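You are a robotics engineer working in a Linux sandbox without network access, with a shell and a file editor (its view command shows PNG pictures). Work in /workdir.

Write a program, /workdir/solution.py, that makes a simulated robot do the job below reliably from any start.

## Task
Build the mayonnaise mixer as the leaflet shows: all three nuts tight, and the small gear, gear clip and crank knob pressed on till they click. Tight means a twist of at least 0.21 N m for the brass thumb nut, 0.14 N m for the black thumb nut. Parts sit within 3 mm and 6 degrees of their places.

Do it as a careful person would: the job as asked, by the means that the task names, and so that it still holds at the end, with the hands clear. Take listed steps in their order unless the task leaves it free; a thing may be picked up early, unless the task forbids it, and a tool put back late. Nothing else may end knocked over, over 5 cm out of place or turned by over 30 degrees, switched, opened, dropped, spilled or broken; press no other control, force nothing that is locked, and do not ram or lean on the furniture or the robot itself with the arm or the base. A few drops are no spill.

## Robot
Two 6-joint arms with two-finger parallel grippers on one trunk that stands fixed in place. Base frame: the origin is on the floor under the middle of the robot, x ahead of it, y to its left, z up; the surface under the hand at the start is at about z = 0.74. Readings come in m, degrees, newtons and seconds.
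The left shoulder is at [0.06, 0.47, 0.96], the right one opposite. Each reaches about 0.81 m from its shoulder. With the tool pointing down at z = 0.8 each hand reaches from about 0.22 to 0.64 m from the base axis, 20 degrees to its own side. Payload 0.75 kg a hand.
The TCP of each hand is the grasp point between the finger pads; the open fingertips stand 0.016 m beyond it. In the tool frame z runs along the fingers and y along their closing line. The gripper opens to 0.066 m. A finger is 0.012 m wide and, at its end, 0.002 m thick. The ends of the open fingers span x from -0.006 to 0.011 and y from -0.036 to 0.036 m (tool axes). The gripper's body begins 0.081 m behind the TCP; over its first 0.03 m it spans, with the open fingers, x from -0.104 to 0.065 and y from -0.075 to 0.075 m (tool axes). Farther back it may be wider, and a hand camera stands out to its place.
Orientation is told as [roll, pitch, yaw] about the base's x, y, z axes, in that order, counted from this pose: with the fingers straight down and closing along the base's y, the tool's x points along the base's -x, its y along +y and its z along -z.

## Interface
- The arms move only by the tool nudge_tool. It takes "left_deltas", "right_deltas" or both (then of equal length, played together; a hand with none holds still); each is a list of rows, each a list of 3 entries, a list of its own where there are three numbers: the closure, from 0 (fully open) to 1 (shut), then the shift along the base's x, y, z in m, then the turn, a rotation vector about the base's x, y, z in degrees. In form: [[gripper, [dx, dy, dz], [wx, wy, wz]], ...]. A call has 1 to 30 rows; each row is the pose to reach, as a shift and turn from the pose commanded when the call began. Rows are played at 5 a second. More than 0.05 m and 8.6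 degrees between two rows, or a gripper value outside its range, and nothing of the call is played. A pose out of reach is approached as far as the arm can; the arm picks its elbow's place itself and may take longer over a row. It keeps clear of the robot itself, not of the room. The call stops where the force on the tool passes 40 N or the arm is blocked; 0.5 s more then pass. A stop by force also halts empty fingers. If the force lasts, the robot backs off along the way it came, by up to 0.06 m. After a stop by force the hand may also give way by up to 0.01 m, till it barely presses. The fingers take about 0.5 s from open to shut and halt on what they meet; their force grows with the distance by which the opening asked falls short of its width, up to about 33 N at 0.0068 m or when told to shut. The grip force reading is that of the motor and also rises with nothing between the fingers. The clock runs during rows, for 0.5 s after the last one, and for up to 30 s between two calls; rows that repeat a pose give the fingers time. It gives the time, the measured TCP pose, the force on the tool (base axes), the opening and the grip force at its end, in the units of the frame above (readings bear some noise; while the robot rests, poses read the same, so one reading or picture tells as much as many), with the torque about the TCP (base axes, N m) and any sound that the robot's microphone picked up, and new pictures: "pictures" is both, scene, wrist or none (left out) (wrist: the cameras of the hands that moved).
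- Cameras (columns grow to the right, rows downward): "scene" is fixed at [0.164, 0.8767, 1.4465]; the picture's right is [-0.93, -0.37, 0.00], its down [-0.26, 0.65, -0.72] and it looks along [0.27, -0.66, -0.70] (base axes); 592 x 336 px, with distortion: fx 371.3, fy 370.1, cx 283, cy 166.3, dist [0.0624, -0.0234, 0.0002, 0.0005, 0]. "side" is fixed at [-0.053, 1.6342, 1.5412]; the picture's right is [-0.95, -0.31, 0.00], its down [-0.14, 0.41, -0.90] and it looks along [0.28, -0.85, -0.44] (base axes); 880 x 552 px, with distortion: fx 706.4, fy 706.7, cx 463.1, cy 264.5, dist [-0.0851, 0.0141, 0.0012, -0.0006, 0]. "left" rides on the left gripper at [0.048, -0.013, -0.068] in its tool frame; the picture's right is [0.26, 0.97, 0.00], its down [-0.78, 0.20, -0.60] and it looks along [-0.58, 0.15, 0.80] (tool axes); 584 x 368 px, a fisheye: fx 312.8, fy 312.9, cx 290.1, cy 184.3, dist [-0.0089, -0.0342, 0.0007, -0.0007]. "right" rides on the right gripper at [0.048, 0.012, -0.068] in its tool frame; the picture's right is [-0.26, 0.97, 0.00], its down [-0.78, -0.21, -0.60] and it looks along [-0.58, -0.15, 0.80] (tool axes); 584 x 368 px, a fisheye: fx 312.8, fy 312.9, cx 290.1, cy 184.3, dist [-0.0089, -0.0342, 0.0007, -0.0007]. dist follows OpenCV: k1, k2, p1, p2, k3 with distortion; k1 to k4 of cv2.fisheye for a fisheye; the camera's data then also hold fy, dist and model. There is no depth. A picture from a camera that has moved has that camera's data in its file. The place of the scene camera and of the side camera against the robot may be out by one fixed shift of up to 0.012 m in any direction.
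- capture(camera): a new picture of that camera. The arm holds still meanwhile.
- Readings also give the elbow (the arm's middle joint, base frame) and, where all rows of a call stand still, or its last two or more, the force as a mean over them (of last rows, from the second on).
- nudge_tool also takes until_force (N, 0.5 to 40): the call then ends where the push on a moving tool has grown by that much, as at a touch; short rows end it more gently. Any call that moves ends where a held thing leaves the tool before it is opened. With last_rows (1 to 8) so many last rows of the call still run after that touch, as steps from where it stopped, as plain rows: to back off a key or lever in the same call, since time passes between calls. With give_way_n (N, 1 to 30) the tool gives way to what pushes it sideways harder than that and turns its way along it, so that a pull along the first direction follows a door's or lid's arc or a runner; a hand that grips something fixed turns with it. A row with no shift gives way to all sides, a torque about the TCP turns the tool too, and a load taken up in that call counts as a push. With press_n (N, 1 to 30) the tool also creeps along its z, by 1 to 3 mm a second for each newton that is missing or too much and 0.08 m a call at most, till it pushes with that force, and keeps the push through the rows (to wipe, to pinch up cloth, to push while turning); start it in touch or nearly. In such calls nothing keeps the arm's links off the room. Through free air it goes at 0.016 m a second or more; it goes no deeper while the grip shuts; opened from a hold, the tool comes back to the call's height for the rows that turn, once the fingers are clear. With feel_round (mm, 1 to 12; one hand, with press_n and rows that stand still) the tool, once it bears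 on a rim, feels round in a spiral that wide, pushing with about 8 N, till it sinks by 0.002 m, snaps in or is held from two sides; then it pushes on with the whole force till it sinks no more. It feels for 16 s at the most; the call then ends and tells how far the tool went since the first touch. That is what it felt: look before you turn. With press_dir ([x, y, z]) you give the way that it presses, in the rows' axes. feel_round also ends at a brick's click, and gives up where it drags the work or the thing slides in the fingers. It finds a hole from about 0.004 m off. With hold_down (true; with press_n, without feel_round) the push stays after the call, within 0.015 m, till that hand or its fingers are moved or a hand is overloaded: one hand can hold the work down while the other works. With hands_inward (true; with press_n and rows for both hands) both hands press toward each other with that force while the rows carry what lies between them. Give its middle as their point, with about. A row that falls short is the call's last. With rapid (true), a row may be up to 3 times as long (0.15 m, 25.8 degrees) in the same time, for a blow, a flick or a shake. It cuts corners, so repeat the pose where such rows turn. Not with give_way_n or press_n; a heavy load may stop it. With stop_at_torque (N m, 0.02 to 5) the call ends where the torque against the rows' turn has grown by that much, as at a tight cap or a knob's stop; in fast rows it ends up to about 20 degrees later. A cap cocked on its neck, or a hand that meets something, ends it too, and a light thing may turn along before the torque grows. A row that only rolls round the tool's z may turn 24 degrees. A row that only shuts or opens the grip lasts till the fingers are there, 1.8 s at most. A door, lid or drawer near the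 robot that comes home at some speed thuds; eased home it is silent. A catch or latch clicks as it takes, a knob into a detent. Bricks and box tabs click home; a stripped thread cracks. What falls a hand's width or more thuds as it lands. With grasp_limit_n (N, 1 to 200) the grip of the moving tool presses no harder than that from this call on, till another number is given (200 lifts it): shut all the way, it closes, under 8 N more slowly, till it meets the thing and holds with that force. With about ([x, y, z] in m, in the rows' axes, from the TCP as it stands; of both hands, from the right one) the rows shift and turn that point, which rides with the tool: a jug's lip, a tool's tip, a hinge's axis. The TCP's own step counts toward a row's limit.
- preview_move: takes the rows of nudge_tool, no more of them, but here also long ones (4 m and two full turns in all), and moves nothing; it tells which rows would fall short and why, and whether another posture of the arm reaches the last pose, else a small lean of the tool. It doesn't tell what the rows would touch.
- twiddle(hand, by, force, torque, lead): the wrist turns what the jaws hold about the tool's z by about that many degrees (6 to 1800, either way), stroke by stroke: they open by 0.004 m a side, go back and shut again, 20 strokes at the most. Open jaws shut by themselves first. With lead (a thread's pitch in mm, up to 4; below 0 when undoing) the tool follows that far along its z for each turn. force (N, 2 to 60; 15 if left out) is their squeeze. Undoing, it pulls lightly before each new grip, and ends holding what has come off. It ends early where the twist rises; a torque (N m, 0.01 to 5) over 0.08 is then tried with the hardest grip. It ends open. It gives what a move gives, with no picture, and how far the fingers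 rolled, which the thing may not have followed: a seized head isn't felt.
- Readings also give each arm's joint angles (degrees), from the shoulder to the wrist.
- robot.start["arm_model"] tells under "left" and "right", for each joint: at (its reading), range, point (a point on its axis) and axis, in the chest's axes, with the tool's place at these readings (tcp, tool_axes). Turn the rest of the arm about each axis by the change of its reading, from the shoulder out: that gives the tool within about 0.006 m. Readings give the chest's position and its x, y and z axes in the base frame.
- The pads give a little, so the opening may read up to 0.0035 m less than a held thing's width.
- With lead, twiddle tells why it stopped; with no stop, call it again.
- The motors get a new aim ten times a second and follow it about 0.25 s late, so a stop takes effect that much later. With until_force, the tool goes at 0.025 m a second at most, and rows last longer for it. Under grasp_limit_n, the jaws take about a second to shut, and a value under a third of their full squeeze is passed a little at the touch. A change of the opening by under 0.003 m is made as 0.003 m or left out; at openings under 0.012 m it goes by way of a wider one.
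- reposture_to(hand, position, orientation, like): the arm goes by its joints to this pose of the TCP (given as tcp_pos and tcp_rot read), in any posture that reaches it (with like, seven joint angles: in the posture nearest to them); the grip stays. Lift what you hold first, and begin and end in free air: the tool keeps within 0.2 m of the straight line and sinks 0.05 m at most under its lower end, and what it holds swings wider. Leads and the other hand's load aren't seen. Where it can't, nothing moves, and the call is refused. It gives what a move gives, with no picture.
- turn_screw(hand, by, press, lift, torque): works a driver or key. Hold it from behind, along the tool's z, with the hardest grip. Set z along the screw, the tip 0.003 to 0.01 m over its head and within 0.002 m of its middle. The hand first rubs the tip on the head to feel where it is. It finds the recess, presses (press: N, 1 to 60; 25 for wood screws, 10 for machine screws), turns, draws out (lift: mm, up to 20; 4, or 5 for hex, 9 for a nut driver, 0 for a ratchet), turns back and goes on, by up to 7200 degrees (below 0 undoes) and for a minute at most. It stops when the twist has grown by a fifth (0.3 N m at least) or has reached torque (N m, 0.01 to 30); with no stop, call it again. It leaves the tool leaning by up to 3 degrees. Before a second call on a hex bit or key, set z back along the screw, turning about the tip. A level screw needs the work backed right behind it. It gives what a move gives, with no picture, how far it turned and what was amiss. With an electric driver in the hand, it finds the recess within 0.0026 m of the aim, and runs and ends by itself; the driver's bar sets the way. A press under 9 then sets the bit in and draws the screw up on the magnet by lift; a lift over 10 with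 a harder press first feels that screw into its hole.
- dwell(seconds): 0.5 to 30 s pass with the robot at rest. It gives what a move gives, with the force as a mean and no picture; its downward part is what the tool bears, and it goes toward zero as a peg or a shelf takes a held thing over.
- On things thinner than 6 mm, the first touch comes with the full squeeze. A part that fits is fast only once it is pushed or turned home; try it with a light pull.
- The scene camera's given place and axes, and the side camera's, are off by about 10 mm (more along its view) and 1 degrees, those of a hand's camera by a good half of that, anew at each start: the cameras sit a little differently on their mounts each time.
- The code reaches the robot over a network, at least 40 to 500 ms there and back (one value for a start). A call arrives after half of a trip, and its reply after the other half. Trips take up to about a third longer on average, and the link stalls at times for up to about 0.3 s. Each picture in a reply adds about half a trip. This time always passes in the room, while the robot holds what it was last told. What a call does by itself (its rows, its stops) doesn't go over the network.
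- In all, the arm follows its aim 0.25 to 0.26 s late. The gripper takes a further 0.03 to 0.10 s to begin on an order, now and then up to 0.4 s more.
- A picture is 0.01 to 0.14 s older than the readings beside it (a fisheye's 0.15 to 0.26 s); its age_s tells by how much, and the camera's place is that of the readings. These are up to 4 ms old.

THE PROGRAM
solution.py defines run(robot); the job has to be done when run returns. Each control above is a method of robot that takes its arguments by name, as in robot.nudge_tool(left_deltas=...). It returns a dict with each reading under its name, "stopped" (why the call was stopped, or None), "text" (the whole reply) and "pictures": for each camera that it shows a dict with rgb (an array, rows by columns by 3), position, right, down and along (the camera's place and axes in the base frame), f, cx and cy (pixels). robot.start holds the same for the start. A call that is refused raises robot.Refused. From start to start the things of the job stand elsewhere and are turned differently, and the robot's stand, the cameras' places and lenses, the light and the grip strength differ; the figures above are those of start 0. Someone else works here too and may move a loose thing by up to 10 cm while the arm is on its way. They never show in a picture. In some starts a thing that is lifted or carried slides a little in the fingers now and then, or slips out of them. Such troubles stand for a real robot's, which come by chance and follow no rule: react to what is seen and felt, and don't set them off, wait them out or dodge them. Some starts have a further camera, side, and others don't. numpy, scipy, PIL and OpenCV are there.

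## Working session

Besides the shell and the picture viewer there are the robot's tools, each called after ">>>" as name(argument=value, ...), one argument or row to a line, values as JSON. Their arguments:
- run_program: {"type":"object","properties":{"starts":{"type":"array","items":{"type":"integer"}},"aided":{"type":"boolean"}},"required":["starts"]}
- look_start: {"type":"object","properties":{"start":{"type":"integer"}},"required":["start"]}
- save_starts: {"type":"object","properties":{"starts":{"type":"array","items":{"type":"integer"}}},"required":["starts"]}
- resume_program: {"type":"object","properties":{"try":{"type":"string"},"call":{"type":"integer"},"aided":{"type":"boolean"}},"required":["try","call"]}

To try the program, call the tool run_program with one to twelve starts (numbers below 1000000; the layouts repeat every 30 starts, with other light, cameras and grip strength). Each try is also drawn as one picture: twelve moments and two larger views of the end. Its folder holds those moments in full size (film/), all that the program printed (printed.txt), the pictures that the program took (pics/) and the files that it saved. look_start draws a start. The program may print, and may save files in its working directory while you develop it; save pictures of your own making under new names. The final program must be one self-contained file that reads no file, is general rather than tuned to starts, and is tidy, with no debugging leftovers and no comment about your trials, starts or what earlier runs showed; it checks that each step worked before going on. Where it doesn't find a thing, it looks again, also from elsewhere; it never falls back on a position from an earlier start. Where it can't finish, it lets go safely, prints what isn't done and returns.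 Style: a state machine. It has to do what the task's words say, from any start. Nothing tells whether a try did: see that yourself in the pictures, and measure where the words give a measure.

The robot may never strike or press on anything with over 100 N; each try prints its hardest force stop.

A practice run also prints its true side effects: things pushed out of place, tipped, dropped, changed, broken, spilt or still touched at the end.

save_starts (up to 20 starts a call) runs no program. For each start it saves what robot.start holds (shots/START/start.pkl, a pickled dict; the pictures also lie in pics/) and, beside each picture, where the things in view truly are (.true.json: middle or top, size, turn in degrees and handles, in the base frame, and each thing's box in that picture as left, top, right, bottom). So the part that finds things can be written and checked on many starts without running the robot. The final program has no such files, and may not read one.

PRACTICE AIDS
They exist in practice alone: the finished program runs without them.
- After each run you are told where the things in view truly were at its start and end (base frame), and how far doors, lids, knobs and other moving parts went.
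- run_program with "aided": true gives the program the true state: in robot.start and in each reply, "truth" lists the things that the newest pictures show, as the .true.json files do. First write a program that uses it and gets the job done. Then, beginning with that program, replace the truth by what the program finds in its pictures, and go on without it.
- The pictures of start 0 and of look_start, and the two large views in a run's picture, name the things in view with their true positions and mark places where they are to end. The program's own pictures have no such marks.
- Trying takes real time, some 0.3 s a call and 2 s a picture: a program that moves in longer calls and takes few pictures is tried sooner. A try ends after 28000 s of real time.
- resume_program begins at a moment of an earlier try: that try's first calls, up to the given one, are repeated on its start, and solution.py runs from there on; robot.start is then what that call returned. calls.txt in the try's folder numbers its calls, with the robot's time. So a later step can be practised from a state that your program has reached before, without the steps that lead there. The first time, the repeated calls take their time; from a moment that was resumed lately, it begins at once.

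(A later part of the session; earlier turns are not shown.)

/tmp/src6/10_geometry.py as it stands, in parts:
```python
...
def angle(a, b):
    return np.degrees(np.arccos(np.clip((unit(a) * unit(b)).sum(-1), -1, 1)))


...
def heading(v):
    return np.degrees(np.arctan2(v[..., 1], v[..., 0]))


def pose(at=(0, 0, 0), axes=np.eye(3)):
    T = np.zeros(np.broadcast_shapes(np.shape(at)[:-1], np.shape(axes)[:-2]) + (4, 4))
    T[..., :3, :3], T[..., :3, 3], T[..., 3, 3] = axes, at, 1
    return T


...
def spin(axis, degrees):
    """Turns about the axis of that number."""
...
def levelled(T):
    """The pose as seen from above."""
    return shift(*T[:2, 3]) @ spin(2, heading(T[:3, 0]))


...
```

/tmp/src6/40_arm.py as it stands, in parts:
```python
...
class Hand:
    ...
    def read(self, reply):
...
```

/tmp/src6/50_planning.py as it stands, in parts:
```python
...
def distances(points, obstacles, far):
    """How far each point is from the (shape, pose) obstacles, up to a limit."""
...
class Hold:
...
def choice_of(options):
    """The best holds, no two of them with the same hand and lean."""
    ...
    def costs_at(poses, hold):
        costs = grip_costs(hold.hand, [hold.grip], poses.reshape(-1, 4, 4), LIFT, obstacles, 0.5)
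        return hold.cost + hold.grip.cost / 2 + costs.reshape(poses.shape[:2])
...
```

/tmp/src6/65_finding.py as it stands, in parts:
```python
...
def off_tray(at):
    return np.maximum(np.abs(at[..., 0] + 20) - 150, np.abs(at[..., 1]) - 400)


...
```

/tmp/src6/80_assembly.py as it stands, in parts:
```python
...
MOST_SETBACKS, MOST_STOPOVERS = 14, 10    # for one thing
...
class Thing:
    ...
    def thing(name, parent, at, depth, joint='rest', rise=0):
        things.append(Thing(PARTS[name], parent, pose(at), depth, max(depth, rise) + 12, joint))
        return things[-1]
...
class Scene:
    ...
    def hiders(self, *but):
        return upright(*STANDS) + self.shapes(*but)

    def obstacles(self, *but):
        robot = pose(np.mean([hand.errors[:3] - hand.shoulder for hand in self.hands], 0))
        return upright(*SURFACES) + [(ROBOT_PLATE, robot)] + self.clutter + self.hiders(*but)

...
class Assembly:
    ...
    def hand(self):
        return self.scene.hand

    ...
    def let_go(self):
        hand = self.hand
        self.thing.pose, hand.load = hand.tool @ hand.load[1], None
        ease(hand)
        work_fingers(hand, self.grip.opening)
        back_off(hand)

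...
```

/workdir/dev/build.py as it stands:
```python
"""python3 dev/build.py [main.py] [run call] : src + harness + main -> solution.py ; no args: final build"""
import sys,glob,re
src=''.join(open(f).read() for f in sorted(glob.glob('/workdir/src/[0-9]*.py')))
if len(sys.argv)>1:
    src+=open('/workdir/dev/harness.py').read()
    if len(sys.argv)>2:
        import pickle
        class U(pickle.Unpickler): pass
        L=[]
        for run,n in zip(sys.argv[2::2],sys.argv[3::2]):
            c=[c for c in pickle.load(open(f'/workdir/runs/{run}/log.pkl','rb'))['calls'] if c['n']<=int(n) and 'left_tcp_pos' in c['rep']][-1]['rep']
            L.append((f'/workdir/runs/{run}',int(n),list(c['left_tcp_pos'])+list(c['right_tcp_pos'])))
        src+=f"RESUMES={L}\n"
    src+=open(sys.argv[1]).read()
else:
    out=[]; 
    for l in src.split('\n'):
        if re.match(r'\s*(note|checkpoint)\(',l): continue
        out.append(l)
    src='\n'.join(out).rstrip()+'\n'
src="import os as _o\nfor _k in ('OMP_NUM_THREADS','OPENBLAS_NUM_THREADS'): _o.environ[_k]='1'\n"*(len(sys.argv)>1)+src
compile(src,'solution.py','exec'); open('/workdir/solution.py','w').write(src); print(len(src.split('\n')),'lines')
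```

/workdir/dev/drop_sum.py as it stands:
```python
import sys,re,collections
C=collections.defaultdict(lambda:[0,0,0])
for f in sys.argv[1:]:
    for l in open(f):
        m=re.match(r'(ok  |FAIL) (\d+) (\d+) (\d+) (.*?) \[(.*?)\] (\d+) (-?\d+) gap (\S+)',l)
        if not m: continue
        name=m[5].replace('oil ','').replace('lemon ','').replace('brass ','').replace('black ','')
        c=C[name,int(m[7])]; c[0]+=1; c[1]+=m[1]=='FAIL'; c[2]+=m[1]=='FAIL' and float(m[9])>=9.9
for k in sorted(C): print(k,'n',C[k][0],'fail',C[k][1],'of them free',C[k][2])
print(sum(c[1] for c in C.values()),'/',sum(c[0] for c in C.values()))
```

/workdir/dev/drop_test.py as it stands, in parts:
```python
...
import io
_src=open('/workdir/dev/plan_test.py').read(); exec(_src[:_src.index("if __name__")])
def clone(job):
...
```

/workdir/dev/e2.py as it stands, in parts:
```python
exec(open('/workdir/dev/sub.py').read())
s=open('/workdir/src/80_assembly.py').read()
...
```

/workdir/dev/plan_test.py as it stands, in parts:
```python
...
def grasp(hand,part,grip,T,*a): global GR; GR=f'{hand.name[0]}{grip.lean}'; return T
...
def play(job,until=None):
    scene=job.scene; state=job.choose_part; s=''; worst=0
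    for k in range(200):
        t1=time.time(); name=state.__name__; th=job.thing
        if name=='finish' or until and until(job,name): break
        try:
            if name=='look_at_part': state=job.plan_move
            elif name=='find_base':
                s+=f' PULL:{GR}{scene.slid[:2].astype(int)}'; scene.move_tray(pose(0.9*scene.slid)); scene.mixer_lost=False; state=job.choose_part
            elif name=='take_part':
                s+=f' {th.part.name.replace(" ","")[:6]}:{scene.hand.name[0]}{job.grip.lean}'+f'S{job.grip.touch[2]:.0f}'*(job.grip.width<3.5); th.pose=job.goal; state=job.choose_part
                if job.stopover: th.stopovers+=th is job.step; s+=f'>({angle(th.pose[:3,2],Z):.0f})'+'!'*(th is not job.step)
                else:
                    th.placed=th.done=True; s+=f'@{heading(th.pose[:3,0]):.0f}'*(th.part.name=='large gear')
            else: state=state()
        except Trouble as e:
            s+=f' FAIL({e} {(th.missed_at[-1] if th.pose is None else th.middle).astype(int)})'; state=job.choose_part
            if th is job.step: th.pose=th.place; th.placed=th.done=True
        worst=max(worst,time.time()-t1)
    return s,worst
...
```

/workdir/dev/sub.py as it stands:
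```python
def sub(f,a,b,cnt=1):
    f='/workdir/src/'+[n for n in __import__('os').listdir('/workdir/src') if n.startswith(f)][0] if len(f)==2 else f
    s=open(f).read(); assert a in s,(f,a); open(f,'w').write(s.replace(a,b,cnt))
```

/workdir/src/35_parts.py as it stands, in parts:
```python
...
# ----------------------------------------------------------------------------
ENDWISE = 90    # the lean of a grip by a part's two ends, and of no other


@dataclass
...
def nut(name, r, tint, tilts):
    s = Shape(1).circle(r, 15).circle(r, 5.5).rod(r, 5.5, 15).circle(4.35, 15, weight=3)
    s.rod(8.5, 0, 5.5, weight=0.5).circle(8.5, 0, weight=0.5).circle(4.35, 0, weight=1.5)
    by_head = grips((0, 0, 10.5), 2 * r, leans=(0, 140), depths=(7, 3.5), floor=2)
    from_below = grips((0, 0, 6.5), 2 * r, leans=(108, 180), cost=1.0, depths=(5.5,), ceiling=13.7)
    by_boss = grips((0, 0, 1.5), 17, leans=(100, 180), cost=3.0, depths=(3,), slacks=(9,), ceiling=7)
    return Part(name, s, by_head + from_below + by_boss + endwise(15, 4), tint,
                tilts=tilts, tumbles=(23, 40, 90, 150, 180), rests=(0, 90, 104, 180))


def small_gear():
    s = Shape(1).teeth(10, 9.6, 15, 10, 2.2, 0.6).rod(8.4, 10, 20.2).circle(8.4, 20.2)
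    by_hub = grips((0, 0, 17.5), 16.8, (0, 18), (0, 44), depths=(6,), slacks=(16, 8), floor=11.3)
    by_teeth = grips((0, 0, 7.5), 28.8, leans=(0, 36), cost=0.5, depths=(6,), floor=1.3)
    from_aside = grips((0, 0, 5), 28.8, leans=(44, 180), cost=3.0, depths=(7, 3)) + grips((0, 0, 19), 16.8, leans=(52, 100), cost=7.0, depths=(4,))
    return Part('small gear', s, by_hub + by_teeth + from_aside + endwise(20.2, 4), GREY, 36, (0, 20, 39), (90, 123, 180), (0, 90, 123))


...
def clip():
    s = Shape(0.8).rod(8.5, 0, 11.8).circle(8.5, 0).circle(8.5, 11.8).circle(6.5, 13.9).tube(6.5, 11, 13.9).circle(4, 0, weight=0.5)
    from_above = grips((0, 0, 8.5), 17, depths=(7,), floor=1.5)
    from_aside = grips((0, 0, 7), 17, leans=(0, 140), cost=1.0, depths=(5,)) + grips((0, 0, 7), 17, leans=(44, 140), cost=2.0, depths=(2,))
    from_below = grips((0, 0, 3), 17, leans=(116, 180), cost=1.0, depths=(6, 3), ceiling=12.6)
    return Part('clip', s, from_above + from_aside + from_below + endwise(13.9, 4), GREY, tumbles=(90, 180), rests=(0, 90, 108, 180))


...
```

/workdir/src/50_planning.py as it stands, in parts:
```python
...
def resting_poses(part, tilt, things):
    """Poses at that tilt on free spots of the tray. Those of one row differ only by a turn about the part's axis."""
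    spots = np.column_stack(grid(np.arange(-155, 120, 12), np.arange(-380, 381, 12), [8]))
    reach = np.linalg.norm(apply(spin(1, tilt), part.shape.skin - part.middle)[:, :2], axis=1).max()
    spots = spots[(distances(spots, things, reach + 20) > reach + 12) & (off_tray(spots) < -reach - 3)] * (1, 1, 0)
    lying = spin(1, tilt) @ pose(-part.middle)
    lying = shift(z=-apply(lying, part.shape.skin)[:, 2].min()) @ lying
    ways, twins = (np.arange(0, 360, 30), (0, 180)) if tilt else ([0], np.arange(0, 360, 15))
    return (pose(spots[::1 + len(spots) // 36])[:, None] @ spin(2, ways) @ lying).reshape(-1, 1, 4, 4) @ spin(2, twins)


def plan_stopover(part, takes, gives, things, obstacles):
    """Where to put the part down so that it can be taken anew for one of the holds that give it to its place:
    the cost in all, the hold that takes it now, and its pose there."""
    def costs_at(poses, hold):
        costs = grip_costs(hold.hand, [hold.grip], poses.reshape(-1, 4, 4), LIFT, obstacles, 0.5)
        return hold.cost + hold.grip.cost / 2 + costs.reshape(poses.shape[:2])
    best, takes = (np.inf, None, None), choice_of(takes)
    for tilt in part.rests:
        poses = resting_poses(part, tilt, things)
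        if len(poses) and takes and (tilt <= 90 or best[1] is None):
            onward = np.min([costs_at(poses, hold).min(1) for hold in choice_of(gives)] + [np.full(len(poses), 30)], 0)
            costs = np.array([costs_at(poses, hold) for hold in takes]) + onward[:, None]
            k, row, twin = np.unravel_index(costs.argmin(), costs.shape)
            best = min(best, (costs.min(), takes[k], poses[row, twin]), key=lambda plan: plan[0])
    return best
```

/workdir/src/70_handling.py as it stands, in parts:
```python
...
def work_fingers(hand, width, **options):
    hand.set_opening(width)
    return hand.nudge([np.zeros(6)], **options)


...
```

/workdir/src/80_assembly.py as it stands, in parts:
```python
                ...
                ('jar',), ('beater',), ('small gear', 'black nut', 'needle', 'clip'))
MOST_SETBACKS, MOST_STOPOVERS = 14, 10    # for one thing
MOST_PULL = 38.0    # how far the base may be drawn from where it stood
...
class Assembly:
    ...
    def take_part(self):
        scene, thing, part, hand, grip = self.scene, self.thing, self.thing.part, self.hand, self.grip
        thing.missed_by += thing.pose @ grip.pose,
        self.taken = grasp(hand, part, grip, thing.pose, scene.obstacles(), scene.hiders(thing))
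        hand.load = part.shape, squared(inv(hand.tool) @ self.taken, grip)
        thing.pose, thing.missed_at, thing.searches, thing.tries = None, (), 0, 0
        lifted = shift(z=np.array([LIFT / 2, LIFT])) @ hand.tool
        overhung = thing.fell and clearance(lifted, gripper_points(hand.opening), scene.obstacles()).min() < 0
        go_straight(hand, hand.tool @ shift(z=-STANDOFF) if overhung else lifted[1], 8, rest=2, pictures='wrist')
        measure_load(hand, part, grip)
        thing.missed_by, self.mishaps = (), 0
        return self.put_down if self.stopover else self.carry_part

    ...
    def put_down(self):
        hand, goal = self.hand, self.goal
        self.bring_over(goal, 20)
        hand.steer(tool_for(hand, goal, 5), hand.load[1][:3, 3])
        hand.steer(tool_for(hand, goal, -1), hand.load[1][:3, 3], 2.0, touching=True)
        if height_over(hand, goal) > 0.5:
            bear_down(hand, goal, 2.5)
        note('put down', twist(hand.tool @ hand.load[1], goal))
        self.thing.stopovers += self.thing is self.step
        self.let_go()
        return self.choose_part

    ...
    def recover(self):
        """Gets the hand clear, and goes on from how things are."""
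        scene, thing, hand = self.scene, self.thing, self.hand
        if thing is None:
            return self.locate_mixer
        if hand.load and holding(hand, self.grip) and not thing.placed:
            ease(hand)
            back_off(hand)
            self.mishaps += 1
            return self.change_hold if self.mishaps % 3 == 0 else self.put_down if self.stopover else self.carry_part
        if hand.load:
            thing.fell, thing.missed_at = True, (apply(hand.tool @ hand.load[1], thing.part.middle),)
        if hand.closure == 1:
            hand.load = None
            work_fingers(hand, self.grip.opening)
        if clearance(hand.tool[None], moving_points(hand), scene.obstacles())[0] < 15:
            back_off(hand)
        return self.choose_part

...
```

```bash
cd /workdir; export OMP_NUM_THREADS=1 OPENBLAS_NUM_THREADS=1; cat > /tmp/e3.py <<'EOF'
exec(open('/workdir/dev/sub.py').read())
sub('35',"""ENDWISE = 90    # the lean of a grip by a part's two ends, and of no other
""","""ENDWISE = 90    # the lean of a grip by a part's two ends, and of no other
TIPPED = 30    # a tilt from which a squat part rocks back upright when it is let go
""")
sub('35','rests=(0, 90, 104, 180))','rests=(0, TIPPED, 90, 104, 180))')
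sub('35',"(90, 123, 180), (0, 90, 123))","(90, 123, 180), (0, TIPPED, 90, 123))")
sub('35',"rests=(0, 90, 108, 180))","rests=(0, TIPPED, 90, 108, 180))")
sub('50','''    spots = spots[(distances(spots, things, reach + 20) > reach + 12) & (off_tray(spots) < -reach - 3)] * (1, 1, 0)''',
'''    roll = 25 if tilt > 45 and part.size < 50 else 3
    spots = spots[(distances(spots, things, reach + 20) > reach + 12) & (off_tray(spots) < -reach - roll)] * (1, 1, 0)''')
sub('50','''            onward = np.min([costs_at(poses, hold).min(1) for hold in choice_of(gives)] + [np.full(len(poses), 30)], 0)
            costs = np.array([costs_at(poses, hold) for hold in takes]) + onward[:, None]
''','''            settled = pose(poses[..., :3, 3] * (1, 1, 0)) @ spin(2, heading(poses[..., :3, 0])) if tilt == TIPPED else poses
            onward = np.min([costs_at(settled, hold).min(1) for hold in choice_of(gives)] + [np.full(len(poses), 30)], 0)
            costs = np.array([costs_at(poses, hold) for hold in takes]) + onward[:, None] + 2.0 * bool(tilt and TIPPED in part.rests)
''')
sub('80','''        self.thing.stopovers += self.thing is self.step
        self.let_go()
''','''        self.thing.stopovers += self.thing is self.step
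        self.let_go()
''')
sub('/workdir/dev/plan_test.py',"""s+=f'>({angle(th.pose[:3,2],Z):.0f})'+'!'*(th is not job.step)""","""s+=f'>({angle(th.pose[:3,2],Z):.0f})'+'!'*(th is not job.step); th.pose=levelled(th.pose) if abs(angle(th.pose[:3,2],Z)-30)<1 else th.pose""")
sub('80','''        self.taken = grasp(hand, part, grip, thing.pose, scene.obstacles(), scene.hiders(thing))
''','''        self.taken = grasp(hand, part, grip, thing.pose, scene.obstacles(), scene.hiders(thing))
''')
EOF
python3 /tmp/e3.py; python3 dev/drop_sum.py v/redoA.txt v/redoB.txt | tail -32; grep -h "small gear" v/redo?.txt | grep -v " 0 -\?[0-9]* gap" | cut -c1-150 | head -20
```

```text
('beater', 0) n 33 fail 0 of them free 0
('beater', 90) n 68 fail 2 of them free 0
('beater', 102) n 44 fail 4 of them free 0
('clip', 0) n 35 fail 4 of them free 0
('clip', 90) n 79 fail 13 of them free 0
('clip', 180) n 31 fail 1 of them free 0
('collar', 0) n 145 fail 0 of them free 0
('dripper', 90) n 289 fail 1 of them free 0
('jar', 0) n 145 fail 0 of them free 0
('knob', 85) n 145 fail 24 of them free 2
('large gear', 0) n 145 fail 1 of them free 1
('middle gear', 0) n 145 fail 3 of them free 3
('needle', 83) n 280 fail 17 of them free 4
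('nut', 0) n 145 fail 2 of them free 0
('nut', 90) n 70 fail 5 of them free 0
('nut', 149) n 83 fail 2 of them free 0
('nut', 180) n 137 fail 3 of them free 0
('small gear', 0) n 47 fail 1 of them free 0
('small gear', 90) n 27 fail 4 of them free 3
('small gear', 123) n 46 fail 10 of them free 2
('small gear', 180) n 25 fail 1 of them free 0
98 / 2164
ok   60 7 0 small gear [ 67. -48.  31.] 180 -174 gap 1.4  smallg:r124>(90) smallg:r36
FAIL 60 7 1 small gear [  54. -121.   14.] 123 24 gap 1.9 0s  FAIL(there is no way to take the small gear [  53 -120   13]) NEW
ok   60 7 2 small gear [  88. -191.   14.] 123 144 gap 10.0  smallg:r100>(90) smallg:r36
ok   60 7 3 small gear [ 128. -187.   14.] 123 69 gap 10.0  smallg:r124>(90) smallg:r36
ok   60 7 4 small gear [ -39. -122.   15.] 90 -173 gap 1.9  smallg:r44
ok   62 7 1 small gear [ 130. -128.   15.] 90 165 gap 10.0  smallg:r76>(90) smallg:r36
ok   62 7 3 small gear [  56. -170.   15.] 90 -72 gap 10.0  smallg:r44
ok   62 7 4 small gear [  39. -145.   14.] 123 -115 gap 10.0  smallg:r100>(90) smallg:r36
ok   64 7 0 small gear [113. -55.  32.] 123 70 gap 1.4 2s  smallg:r180>(123) smallg:r-84>(90) smallg:r36 NEW
FAIL 64 7 2 small gear [158. -43.   3.] 90 -179 gap 10.0 1s  PULL:l-52[ 0 36] FAIL(there is no way to take the small gear [158 -75   2]) NEW
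FAIL 64 7 3 small gear [ 66. -27.  32.] 123 -123 gap 0.7 0s  FAIL(there is no way to take the small gear [ 66 -26  31]) NEW
ok   66 7 0 small gear [  61. -173.   13.] 180 -148 gap 10.0  smallg:r132>(90) smallg:r36
ok   66 7 1 small gear [ 149. -254.    1.] 180 43 gap 10.0  smallg:r-148>(90) smallg:r44
ok   38 7 0 small gear [ 107. -398.   15.] 90 -117 gap 10.0  smallg:r36
ok   38 7 2 small gear [  60. -247.   15.] 90 153 gap 10.0  smallg:r44
ok   38 7 3 small gear [  77. -189.   15.] 90 128 gap 10.0  smallg:r84>(90) smallg:r-44
ok   38 7 4 small gear [  17. -173.   14.] 123 31 gap 1.4 1s  smallg:r-148>(90) smallg:r-44 NEW
ok   70 7 1 small gear [ 144. -241.    2.] 123 -132 gap 10.0  smallg:r116>(90) smallg:r36
ok   70 7 2 small gear [  76. -155.   13.] 180 -178 gap 10.0  smallg:r132>(90) smallg:r36
ok   70 7 4 small gear [ 164. -270.    1.] 180 149 gap 10.0  smallg:r-148>(90) smallg:r44
```

```bash
cd /workdir; export OMP_NUM_THREADS=1 OPENBLAS_NUM_THREADS=1; cat > /tmp/e4.py <<'EOF'
exec(open('/workdir/dev/sub.py').read())
sub('50','2.0 * bool(tilt and TIPPED in part.rests)','2.5 * bool(tilt and TIPPED in part.rests)')
sub('80','MOST_SETBACKS, MOST_STOPOVERS = 14, 10','MOST_SETBACKS, MOST_STOPOVERS = 20, 10')
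sub('80','''        if hand.closure == 1:
            hand.load = None
            work_fingers(hand, self.grip.opening)
        if clearance''','''        if hand.closure == 1:
            hand.load, thing.fell = None, True
            work_fingers(hand, self.grip.opening)
        if clearance''')
EOF
python3 /tmp/e4.py; ls -d runs/*start8 runs/*start38 runs/*start68 runs/*start98 runs/*start128 runs/*start158 2>/dev/null
```

```text
runs/020_start38
runs/026_start68
runs/028_start128
runs/028_start158
runs/028_start38
runs/028_start68
runs/028_start8
runs/028_start98
```

```bash
cd /workdir; ls runs/028_start8 runs/028_start38 | head -30; for s in 8 38 68 98 128 158; do echo "== $s"; tail -25 runs/028_start$s/log.txt | cut -c1-200; done | head -120; ls dev/m*.py
```

```text
runs/028_start38:
calls.txt
film
film.png
log.pkl
log.txt
my
pics
printed.txt
solution.py

runs/028_start8:
calls.txt
film
film.png
log.pkl
log.txt
my
pics
printed.txt
solution.py
== 8
[35 99s cpu4] shove [ 0. 11.  5.] tcp [-2.86  2.79  0.24 -1.07 -0.45 19.46] F [-0.4, -5.8, 3.6] op 12.9 beater [-116.  190.   58.] 4 -117.0 deck [  39. -249.] -90.0 None
[36 101s cpu4] shove [-11.   0.   5.] tcp [-3.51  2.18  0.26 -1.21 -0.35 19.55] F [10.5, -1.4, -1.5] op 12.6 beater [-116.  190.   57.] 3 -117.0 deck [  39. -249.] -90.0 None
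[37 103s cpu4] shove [ -0. -11.   5.] tcp [-2.69 -0.98  0.54 -1.68 -0.68 19.84] F [0.5, 5.8, -7.2] op 12.6 beater [-116.  187.   58.] 3 -113.0 deck [  39. -249.] -90.0 None
[38 104s cpu4] shove [11.  0.  5.] tcp [-1.51 -2.91  0.96 -2.04 -1.17 20.27] F [-9.1, 0.0, -2.1] op 12.9 beater [-115.  185.   58.] 3 -109.0 deck [  39. -249.] -90.0 None
[39 106s cpu4] lift tcp [-2.42 -2.88  0.77 -1.54 -1.13 20.38] F [0.5, -1.4, -2.7] op 12.6 beater [-115.  185.   58.] 3 -109.0 deck [  39. -249.] -90.0 stopped in row 3 (left hand): 
[40 108s cpu4] eased tcp [-2.42 -2.88  0.77 -1.54 -1.13 20.38] F [1.0, -0.9, -0.6] op 12.6 beater [-115.  185.   58.] 3 -109.0 deck [  39. -249.] -90.0 None
[40 108s cpu4] PLAN 3
[41 110s cpu4] shove [-5.  0.  2.] tcp [-2.81 -3.1   0.79 -1.58 -1.   20.44] F [2.8, -0.2, -3.9] op 12.6 beater [-115.  185.   58.] 3 -109.0 deck [  39. -249.] -90.0 None
[42 111s cpu4] shove [-8.  0.  2.] tcp [-2.91 -3.11  0.71 -1.57 -0.96 20.42] F [4.8, 1.2, -2.3] op 12.6 beater [-115.  185.   57.] 3 -109.0 deck [  39. -249.] -90.0 None
[43 113s cpu4] shove [-11.   0.   2.] tcp [-3.1  -3.33  0.82 -1.57 -0.87 20.37] F [7.4, -0.1, 0.8] op 12.6 beater [-116.  185.   57.] 3 -109.0 deck [  39. -249.] -90.0 None
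[44 115s cpu4] shove [-14.   0.   2.] tcp [-4.99 -3.66  0.82 -1.55 -0.34 19.99] F [9.0, 0.8, 0.2] op 12.6 beater [-118.  185.   57.] 3 -110.0 deck [  38. -249.] -90.0 None
[45 117s cpu4] shove [-14.   0.   2.] tcp [-6.69 -3.58  0.82 -1.51  0.06 19.65] F [9.5, -0.2, -0.8] op 12.6 beater [-119.  185.   57.] 3 -110.0 deck [  38. -249.] -90.0 None
[46 119s cpu4] lift tcp [-6.77 -1.84  1.3  -0.86  0.25 19.5 ] F [0.5, 0.6, 0.5] op 12.6 beater [-120.  186.   58.] 4 -111.0 deck [  37. -249.] -89.0 stopped in row 3 (left hand): 
[47 121s cpu4] eased tcp [-6.77 -1.84  1.3  -0.86  0.25 19.5 ] F [-0.3, 0.6, 0.0] op 12.6 beater [-120.  186.   58.] 4 -111.0 deck [  37. -249.] -89.0 None
[47 121s cpu4] PLAN 4
[48 122s cpu4] tip [0. 1. 0.] tcp [-7.13 -0.82  0.9  -5.19  0.39 18.89] F [6.9, -8.7, -4.9] op 12.6 beater [-120.  186.   58.] 4 -111.0 deck [  37. -249.] -89.0 None
[49 124s cpu4] tip [0. 1. 0.] tcp [-7.34  1.3   0.81 -9.5   0.36 18.37] F [4.2, -6.9, -7.3] op 12.6 beater [-120.  187.   58.] 4 -113.0 deck [  37. -249.] -89.0 None
[50 125s cpu4] tip [0. 1. 0.] tcp [ -7.75   3.12   0.12 -13.85   0.53  18.11] F [2.1, -4.5, 2.8] op 12.6 beater [-120.  188.   58.] 5 -113.0 deck [  37. -249.] -89.0 None
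[51 127s cpu4] lift tcp [ -7.55   4.37   0.49 -13.32   0.92  18.32] F [0.8, 0.1, 0.6] op 12.6 beater [-120.  189.   58.] 5 -115.0 deck [  37. -249.] -89.0 stopped in row 3 (left hand): 
[52 128s cpu4] eased tcp [ -7.53   4.35   0.5  -13.36   0.94  18.36] F [0.6, -0.6, 1.0] op 12.6 beater [-120.  189.   58.] 5 -115.0 deck [  37. -249.] -89.0 None
[52 128s cpu4] PLAN 5
[53 130s cpu4] lift tcp [ -7.4    4.93   0.61 -12.58   1.27  18.49] F [1.0, 0.5, 1.5] op 12.6 beater [-120.  190.   58.] 5 -116.0 deck [  37. -249.] -89.0 stopped in row 2 (left hand): 
[54 132s cpu4] eased tcp [ -7.38   4.93   0.61 -12.61   1.26  18.49] F [1.6, 0.5, 1.5] op 12.6 beater [-120.  190.   58.] 5 -116.0 deck [  37. -249.] -89.0 None
[55 133s cpu4] end tcp [ -7.39   4.84   0.52 -12.63   1.26  18.52] F [0.9, -0.8, 1.7] op 12.6 beater [-120.  190.   58.] 5 -116.0 deck [  37. -249.] -89.0 None
[56 137s cpu4] end tcp [ -7.39   4.84   0.52 -12.63   1.26  18.52] F [0.9, -0.8, 1.7] op 12.6 beater [-120.  190.   58.] 5 -116.0 deck [  37. -249.] -89.0 None
== 38
[34 81s cpu5] shove [-8.  0.  2.] tcp [ 0.13 -9.5   1.26 -1.38 -0.6  18.92] F [7.6, 0.2, -2.5] op 12.5 beater [-114.  180.   58.] 1 -104.0 deck [  39. -250.] -90.0 None
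[35 83s cpu5] shove [-11.   0.   2.] tcp [-0.44 -9.28  1.3  -1.44 -0.48 18.59] F [8.6, 0.4, -2.1] op 12.5 beater [-114.  180.   57.] 1 -105.0 deck [  39. -250.] -90.0 None
[36 84s cpu5] shove [-14.   0.   2.] tcp [-1.54 -9.42  1.23 -1.4  -0.32 18.3 ] F [13.1, -1.2, -0.1] op 12.5 beater [-115.  181.   57.] 1 -105.0 deck [  39. -250.] -90.0 None
[37 86s cpu5] shove [-14.   0.   2.] tcp [-1.63 -9.34  1.14 -1.44 -0.36 18.16] F [10.8, -0.2, 0.0] op 12.5 beater [-115.  181.   57.] 1 -105.0 deck [  39. -250.] -90.0 None
[38 88s cpu5] lift tcp [-1.68 -7.98  1.75 -0.97 -0.15 17.88] F [-1.0, 0.1, 1.2] op 12.5 beater [-116.  182.   58.] 2 -107.0 deck [  39. -249.] -90.0 stopped in row 2 (left hand): 
[39 88s cpu5] eased tcp [-1.68 -7.98  1.75 -0.97 -0.15 17.88] F [-1.2, 0.6, 1.2] op 12.5 beater [-116.  182.   58.] 2 -107.0 deck [  39. -249.] -90.0 None
[39 88s cpu5] PLAN 4
[40 90s cpu5] tip [0. 1. 0.] tcp [-2.18 -5.93  1.47 -5.2   0.26 17.76] F [7.7, -8.1, -4.7] op 12.5 beater [-116.  182.   58.] 2 -107.0 deck [  39. -249.] -90.0 None
[41 91s cpu5] tip [0. 1. 0.] tcp [-2.61 -3.63  1.53 -9.2   0.44 17.37] F [5.7, -7.1, -7.8] op 12.5 beater [-116.  184.   58.] 2 -110.0 deck [  39. -249.] -90.0 None
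[42 92s cpu5] tip [0. 1. 0.] tcp [ -2.89  -1.22   0.6  -13.51   0.91  17.33] F [2.6, -5.6, 0.9] op 12.5 beater [-116.  185.   58.] 2 -111.0 deck [  39. -249.] -90.0 None
[43 94s cpu5] lift tcp [ -2.5    0.83   1.42 -12.92   1.21  17.78] F [0.9, 0.2, -0.3] op 12.5 beater [-116.  187.   58.] 3 -113.0 deck [  39. -249.] -90.0 stopped in row 3 (left hand): 
[44 95s cpu5] eased tcp [ -2.48   0.73   1.44 -12.97   1.21  17.79] F [1.5, 0.3, -0.4] op 12.5 beater [-116.  187.   58.] 3 -113.0 deck [  39. -249.] -90.0 None
[44 95s cpu5] PLAN 5
[45 96s cpu5] lift tcp [ -2.6    1.41   1.66 -12.32   1.36  17.72] F [1.0, -0.3, -0.8] op 12.9 beater [-116.  188.   58.] 3 -115.0 deck [  39. -249.] -90.0 stopped in row 3 (left hand): 
[46 97s cpu5] eased tcp [ -2.59   1.41   1.67 -12.36   1.36  17.72] F [0.9, 0.2, 0.2] op 12.5 beater [-116.  188.   58.] 3 -115.0 deck [  39. -249.] -90.0 None
[46 97s cpu5] PLAN 0
[47 98s cpu5] shove [0. 5. 2.] tcp [ -2.57   1.6    1.57 -12.41   1.4   17.74] F [-1.5, -1.9, 0.2] op 12.5 beater [-116.  188.   58.] 3 -115.0 deck [  39. -249.] -90.0 None
[48 100s cpu5] shove [0. 8. 2.] tcp [ -2.58   2.37   1.61 -12.66   1.39  17.75] F [0.1, -5.2, 1.0] op 12.9 beater [-116.  188.   58.] 3 -115.0 deck [  39. -249.] -90.0 None
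[49 101s cpu5] shove [ 0. 11.  2.] tcp [ -2.66   3.15   1.53 -12.72   1.39  17.66] F [-0.6, -6.1, 1.3] op 12.9 beater [-116.  189.   58.] 4 -116.0 deck [  39. -249.] -90.0 None
[50 103s cpu5] shove [ 0. 14.  2.] tcp [ -2.6    5.31   1.21 -12.89   1.46  17.66] F [-2.7, -6.2, 3.7] op 12.9 beater [-117.  191.   58.] 4 -118.0 deck [  39. -249.] -90.0 None
[51 104s cpu5] shove [ 0. 14.  2.] tcp [ -2.86   8.03   0.76 -12.95   1.7   17.82] F [-2.1, -5.4, 5.4] op 12.9 beater [-117.  193.   57.] 4 -121.0 deck [  39. -249.] -90.0 None
[52 106s cpu5] lift tcp [ -2.66   9.7    1.09 -12.38   1.86  18.14] F [0.7, 2.1, 1.8] op 12.5 beater [-117.  195.   57.] 4 -124.0 deck [  39. -249.] -90.0 stopped in row 3 (left hand): 
[53 107s cpu5] eased tcp [ -2.65   9.6    1.11 -12.42   1.88  18.18] F [0.1, 0.3, 2.0] op 12.5 beater [-117.  194.   57.] 4 -124.0 deck [  39. -249.] -90.0 None
[54 108s cpu5] end tcp [ -2.62   9.6    1.1  -12.47   1.89  18.18] F [0.4, 0.0, 0.7] op 12.5 beater [-117.  194.   57.] 4 -124.0 deck [  39. -249.] -90.0 None
[55 112s cpu5] end tcp [ -2.62   9.6    1.1  -12.47   1.89  18.18] F [0.4, 0.0, 0.7] op 12.5 beater [-117.  194.   57.] 4 -124.0 deck [  39. -249.] -90.0 None
== 68
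[36 80s cpu4] eased tcp [-2.25 -1.61  0.92 -0.1   0.86  0.92] F [-1.7, 0.5, 1.7] op 12.6 beater [-117.  189.   58.] 2 -121.0 deck [  38. -249.] -90.0 None
[36 80s cpu4] PLAN 4
[37 81s cpu4] tip [0. 1. 0.] tcp [-3.32  0.15  0.38 -4.31  0.26  0.54] F [5.3, -6.3, -1.1] op 12.6 beater [-117.  189.   57.] 1 -121.0 deck [  38. -249.] -90.0 None
[38 82s cpu4] tip [0. 1. 0.] tcp [-3.33  2.12  0.08 -8.72 -0.06  0.2 ] F [7.8, -6.6, -1.6] op 12.6 beater [-117.  190.   57.] 1 -122.0 deck [  38. -249.] -90.0 None
[39 84s cpu4] tip [0. 1. 0.] tcp [ -3.65   3.78  -0.28 -13.25  -0.26   0.36] F [2.1, -4.5, 5.4] op 12.9 beater [-117.  191.   57.] 1 -122.0 deck [  38. -249.] -90.0 None
[40 86s cpu4] lift tcp [ -3.2    5.14  -0.03 -12.77   0.16   0.84] F [0.3, -1.0, -0.8] op 12.9 beater [-117.  192.   57.] 2 -123.0 deck [  38. -249.] -90.0 stopped in row 3 (left hand): 
[41 86s cpu4] eased tcp [ -3.07   5.15  -0.01 -12.83   0.2    0.95] F [1.1, -1.4, -1.0] op 12.9 beater [-117.  192.   57.] 2 -123.0 deck [  38. -249.] -90.0 None
[41 86s cpu4] PLAN 5
[42 88s cpu4] lift tcp [ -3.28   5.64   0.05 -12.44   0.47   1.38] F [-1.4, -0.9, -2.1] op 12.9 beater [-117.  193.   57.] 2 -124.0 deck [  38. -249.] -90.0 stopped in row 3 (left hand): 
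[43 89s cpu4] eased tcp [ -3.26   5.73   0.06 -12.48   0.52   1.46] F [-0.9, 0.0, -1.2] op 12.9 beater [-117.  193.   57.] 2 -124.0 deck [  38. -249.] -90.0 None
[43 89s cpu4] PLAN 0
[44 90s cpu4] shove [0. 5. 2.] tcp [ -3.24   6.13  -0.01 -12.54   0.61   1.44] F [-2.3, -3.0, -2.7] op 12.9 beater [-117.  193.   57.] 3 -124.0 deck [  38. -249.] -90.0 None
[45 92s cpu4] shove [0. 8. 2.] tcp [ -3.13   6.54  -0.1  -12.58   0.6    1.53] F [2.0, -4.0, 2.6] op 12.6 beater [-117.  193.   57.] 3 -124.0 deck [  38. -249.] -90.0 None
[46 93s cpu4] shove [ 0. 11.  2.] tcp [ -3.24   7.5   -0.16 -12.88   0.57   1.6 ] F [-0.4, -5.1, 3.2] op 12.6 beater [-117.  194.   57.] 3 -124.0 deck [  38. -249.] -90.0 None
[47 95s cpu4] shove [ 0. 14.  2.] tcp [ -3.07  10.05  -0.75 -12.82   0.54   1.31] F [-0.7, -6.0, 2.7] op 12.6 beater [-117.  196.   57.] 4 -127.0 deck [  38. -249.] -90.0 None
[48 96s cpu4] shove [ 0. 14.  2.] tcp [ -2.65  12.51  -0.73 -12.83   0.73   1.62] F [-0.2, -6.6, 3.6] op 12.6 beater [-117.  198.   57.] 4 -130.0 deck [  38. -249.] -90.0 None
[49 98s cpu5] lift tcp [ -2.22  13.49  -0.62 -11.98   1.04   1.72] F [0.6, -1.4, -0.9] op 12.6 beater [-116.  199.   57.] 5 -132.0 deck [  38. -249.] -90.0 stopped in row 3 (left hand): 
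[50 99s cpu5] eased tcp [ -2.21  13.4   -0.7  -12.01   1.07   1.74] F [1.0, -0.3, -0.9] op 12.6 beater [-117.  199.   57.] 5 -132.0 deck [  38. -249.] -90.0 None
[50 99s cpu5] PLAN 1
[51 100s cpu5] twist 10 tcp [ -3.76  11.21  -0.69 -12.63   0.08  11.91] F [7.3, -3.4, -3.0] op 12.9 beater [-117.  196.   57.] 5 -126.0 deck [  38. -249.] -90.0 None
[52 102s cpu5] twist 10 tcp [ -4.69  10.23  -0.72 -12.89  -0.92  21.98] F [7.4, -1.8, -1.8] op 12.9 beater [-118.  195.   57.] 6 -123.0 deck [  38. -249.] -90.0 None
[53 104s cpu5] lift tcp [ -5.9   11.86  -0.28 -12.27  -0.32  22.55] F [-2.4, 0.8, 3.2] op 12.9 beater [-119.  197.   57.] 6 -125.0 deck [  38. -249.] -90.0 stopped in row 3 (left hand): 
[54 104s cpu5] eased tcp [ -5.97  11.75  -0.27 -12.34  -0.29  22.59] F [-1.4, 1.2, 3.0] op 12.9 beater [-119.  196.   57.] 6 -125.0 deck [  38. -249.] -90.0 None
[55 106s cpu5] end tcp [ -5.96  11.67  -0.27 -12.37  -0.29  22.68] F [-1.0, 1.8, 3.2] op 12.6 beater [-119.  196.   57.] 6 -125.0 deck [  38. -249.] -90.0 None
[56 109s cpu5] end tcp [ -5.96  11.67  -0.27 -12.37  -0.29  22.68] F [-1.0, 1.8, 3.2] op 12.6 beater [-119.  196.   57.] 6 -125.0 deck [  38. -249.] -90.0 None
== 98
[34 86s cpu5] shove [0. 5. 2.] tcp [ -2.16   9.33  -0.48 -11.06   0.8    0.13] F [-0.4, -3.5, 0.6] op 12.7 beater [-116.  196.   57.] 3 -128.0 deck [  38. -249.] -90.0 None
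[35 88s cpu5] shove [0. 8. 2.] tcp [ -2.09  10.31  -0.8  -10.93   0.82   0.09] F [2.3, -5.6, 0.6] op 12.7 beater [-116.  197.   57.] 4 -129.0 deck [  38. -249.] -90.0 None
[36 90s cpu5] shove [ 0. 11.  2.] tcp [ -1.87  11.69  -0.89 -11.01   0.74   0.04] F [0.2, -7.3, 3.9] op 12.7 beater [-116.  198.   57.] 5 -130.0 deck [  38. -249.] -90.0 None
[37 92s cpu5] shove [ 0. 14.  2.] tcp [ -0.76  16.1   -1.25 -11.04   0.82   0.22] F [-0.1, -6.6, 3.3] op 12.7 beater [-115.  202.   56.] 5 -135.0 deck [  38. -249.] -90.0 None
[38 93s cpu5] shove [ 0. 14.  2.] tcp [  2.47  24.81  -2.05 -10.84   0.8    0.81] F [-3.0, -2.3, 2.6] op 12.7 beater [-112.  209.   56.] 6 -148.0 deck [  39. -249.] -90.0 None
[39 95s cpu5] lift tcp [  2.45  24.88  -1.89 -10.39   1.14   1.08] F [0.6, -0.4, -0.3] op 12.7 beater [-112.  210.   56.] 6 -149.0 deck [  38. -249.] -90.0 stopped in row 2 (left hand): 
[40 96s cpu5] eased tcp [  2.48  24.88  -1.88 -10.47   1.16   1.1 ] F [1.0, -0.1, 1.0] op 12.7 beater [-112.  210.   56.] 6 -148.0 deck [  38. -249.] -90.0 None
[40 96s cpu5] PLAN 1
[41 98s cpu5] twist 10 tcp [  0.29  24.23  -1.89 -10.86   0.21  11.05] F [9.1, -4.6, 0.1] op 12.7 beater [-114.  208.   56.] 6 -145.0 deck [  38. -249.] -90.0 None
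[42 100s cpu5] twist 10 tcp [ -2.72  21.98  -1.87 -11.21  -0.68  21.45] F [9.5, -5.2, 0.0] op 12.7 beater [-115.  205.   56.] 6 -140.0 deck [  38. -249.] -90.0 None
[43 102s cpu5] lift tcp [ -6.25  22.98  -0.98 -10.54   0.24  21.7 ] F [-4.3, 2.5, 5.0] op 12.7 beater [-119.  206.   56.] 6 -140.0 deck [  37. -248.] -89.0 stopped in row 3 (left hand): 
[44 103s cpu5] eased tcp [ -6.32  22.59  -0.96 -10.64   0.31  21.76] F [-3.9, 2.8, 5.6] op 12.7 beater [-119.  206.   56.] 6 -139.0 deck [  37. -248.] -89.0 None
[44 103s cpu5] PLAN 2
[45 104s cpu5] shove [0. 7. 5.] tcp [ -6.44  22.98  -1.08 -10.55   0.25  21.66] F [-4.4, -0.8, 1.2] op 12.7 beater [-119.  206.   56.] 6 -139.0 deck [  37. -248.] -89.0 None
[46 106s cpu5] shove [-7.  0.  5.] tcp [ -7.15  21.96  -1.18 -10.46   0.5   21.66] F [-1.4, 1.7, 0.0] op 12.7 beater [-120.  205.   56.] 6 -138.0 deck [  37. -248.] -89.0 None
[47 108s cpu5] shove [-0. -7.  5.] tcp [ -7.51  18.15  -0.48 -10.66   0.55  21.88] F [-2.2, 4.3, -0.9] op 12.7 beater [-120.  202.   56.] 6 -133.0 deck [  37. -248.] -89.0 None
[48 109s cpu5] shove [7. 0. 5.] tcp [ -6.96  17.47  -0.11 -10.49   0.68  22.1 ] F [-10.2, 3.2, 1.8] op 12.7 beater [-120.  201.   57.] 6 -132.0 deck [  37. -248.] -89.0 None
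[49 111s cpu5] shove [ 0. 11.  5.] tcp [ -7.17  17.67  -0.31 -10.43   0.69  22.06] F [-5.6, -3.6, 2.8] op 12.7 beater [-120.  201.   57.] 6 -132.0 deck [  37. -248.] -89.0 None
[50 113s cpu5] shove [-11.   0.   5.] tcp [ -8.05  16.55  -0.4  -10.48   1.02  22.34] F [4.2, 1.9, -0.4] op 12.7 beater [-121.  201.   56.] 6 -131.0 deck [  37. -248.] -89.0 None
[51 114s cpu5] shove [ -0. -11.   5.] tcp [ -7.82  13.13   0.41 -10.61   1.16  22.67] F [-2.2, 6.3, -4.5] op 12.7 beater [-121.  198.   57.] 5 -126.0 deck [  37. -248.] -89.0 None
[52 116s cpu5] shove [11.  0.  5.] tcp [ -1.37  14.5    0.57 -10.32   0.09  23.8 ] F [-10.1, 1.4, -2.4] op 12.7 beater [-114.  199.   57.] 5 -126.0 deck [  39. -247.] -90.0 None
[53 118s cpu5] lift tcp [-2.49 14.96  0.88 -9.32  0.85 24.35] F [0.1, 0.7, 1.0] op 12.7 beater [-115.  200.   57.] 5 -127.0 deck [  38. -247.] -90.0 stopped in row 3 (left hand): 
[54 119s cpu5] eased tcp [-2.56 14.86  0.79 -9.37  0.88 24.43] F [0.0, 0.8, 2.2] op 12.7 beater [-115.  200.   57.] 5 -127.0 deck [  38. -247.] -90.0 None
[55 120s cpu5] end tcp [-2.55 14.75  0.8  -9.41  0.9  24.46] F [-0.5, 0.1, 2.0] op 12.7 beater [-115.  199.   57.] 5 -127.0 deck [  38. -247.] -90.0 None
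[56 124s cpu5] end tcp [-2.55 14.75  0.8  -9.41  0.9  24.46] F [-0.5, 0.1, 2.0] op 12.7 beater [-115.  199.   57.] 5 -127.0 deck [  38. -247.] -90.0 None
== 128
[33 80s cpu5] twist 10 tcp [  1.85  22.18  -2.11 -11.07   0.22  11.42] F [9.3, -5.4, -5.5] op 12.7 beater [-111.  207.   56.] 5 -144.0 deck [  39. -250.] -90.0 None
[34 81s cpu5] twist 10 tcp [ -0.07  20.21  -2.16 -11.39  -0.66  21.54] F [10.5, -6.0, -4.7] op 13.0 beater [-112.  205.   56.] 6 -140.0 deck [  39. -250.] -90.0 None
[35 83s cpu5] lift tcp [ -2.63  20.88   3.04 -10.72   0.4   21.47] F [-3.2, 2.2, 9.7] op 12.5 beater [-116.  204.   56.] 6 -137.0 deck [  38. -249.] -90.0 stopped in row 4 (left hand): 
[36 84s cpu5] eased tcp [ -2.8   20.59   3.06 -10.8    0.49  21.64] F [-4.0, 2.0, 8.1] op 12.5 beater [-116.  203.   56.] 6 -137.0 deck [  38. -249.] -90.0 None
[36 84s cpu5] PLAN 2
[37 86s cpu5] shove [0. 7. 5.] tcp [ -2.84  20.98   2.94 -10.7    0.53  21.69] F [-4.6, -1.0, 6.1] op 12.5 beater [-116.  204.   56.] 6 -137.0 deck [  38. -249.] -90.0 None
[38 87s cpu5] shove [-7.  0.  5.] tcp [ -3.33  19.78   2.91 -10.95   0.79  21.99] F [2.8, 1.2, 4.0] op 12.5 beater [-116.  203.   56.] 6 -136.0 deck [  38. -249.] -90.0 None
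[39 88s cpu5] shove [-0. -7.  5.] tcp [ -3.48  16.83   3.69 -11.14   0.86  22.18] F [-1.6, 4.7, 0.4] op 12.7 beater [-117.  200.   57.] 6 -132.0 deck [  38. -249.] -90.0 None
[40 90s cpu5] shove [7. 0. 5.] tcp [ -3.18  16.46   3.79 -11.19   0.77  22.32] F [-10.7, 3.8, 4.1] op 12.7 beater [-116.  200.   57.] 6 -131.0 deck [  38. -249.] -90.0 None
[41 91s cpu5] shove [ 0. 11.  5.] tcp [ -3.39  17.06   3.49 -11.14   0.77  22.29] F [-4.8, -3.7, 7.2] op 12.7 beater [-116.  200.   57.] 6 -131.0 deck [  38. -249.] -90.0 None
[42 93s cpu5] shove [-11.   0.   5.] tcp [ -4.09  16.81   3.29 -11.06   1.09  22.47] F [6.5, 1.0, 1.6] op 12.5 beater [-117.  200.   56.] 6 -131.0 deck [  38. -249.] -90.0 None
[43 94s cpu5] shove [ -0. -11.   5.] tcp [ -3.88  13.69   4.   -11.43   1.05  22.88] F [-0.7, 6.0, -0.6] op 12.7 beater [-117.  197.   57.] 6 -127.0 deck [  38. -249.] -90.0 None
[44 96s cpu5] shove [11.  0.  5.] tcp [ -3.3   13.38   4.05 -11.35   0.99  23.4 ] F [-11.7, 3.6, 3.4] op 12.7 beater [-117.  197.   57.] 6 -126.0 deck [  38. -249.] -90.0 None
[45 98s cpu5] lift tcp [ -3.69  14.35   4.61 -10.49   1.38  23.82] F [-0.1, 0.9, 1.7] op 12.5 beater [-117.  198.   57.] 6 -128.0 deck [  38. -249.] -90.0 stopped in row 3 (left hand): 
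[46 98s cpu5] eased tcp [ -3.67  14.15   4.63 -10.56   1.43  23.86] F [-1.2, 0.0, 1.4] op 12.5 beater [-117.  198.   57.] 5 -128.0 deck [  38. -249.] -90.0 None
dev/m1.py
dev/m2.py
dev/m3.py
dev/m4.py
dev/m5.py
dev/m6.py
dev/m_close.py
dev/m_data.py
dev/m_stair.py
dev/mc_test.py
dev/mont.py
dev/moved.py
```

```bash
cd /workdir; export OMP_NUM_THREADS=1 OPENBLAS_NUM_THREADS=1; python3 dev/build.py; python3 dev/lint.py; sleep 420; ls v/see | grep search_b | wc -l; cat /tmp/search_b.txt
```

```text
2461 lines
unread attrs set()
long [(694, 153), (2277, 151), (2347, 151)]
[]
9
```

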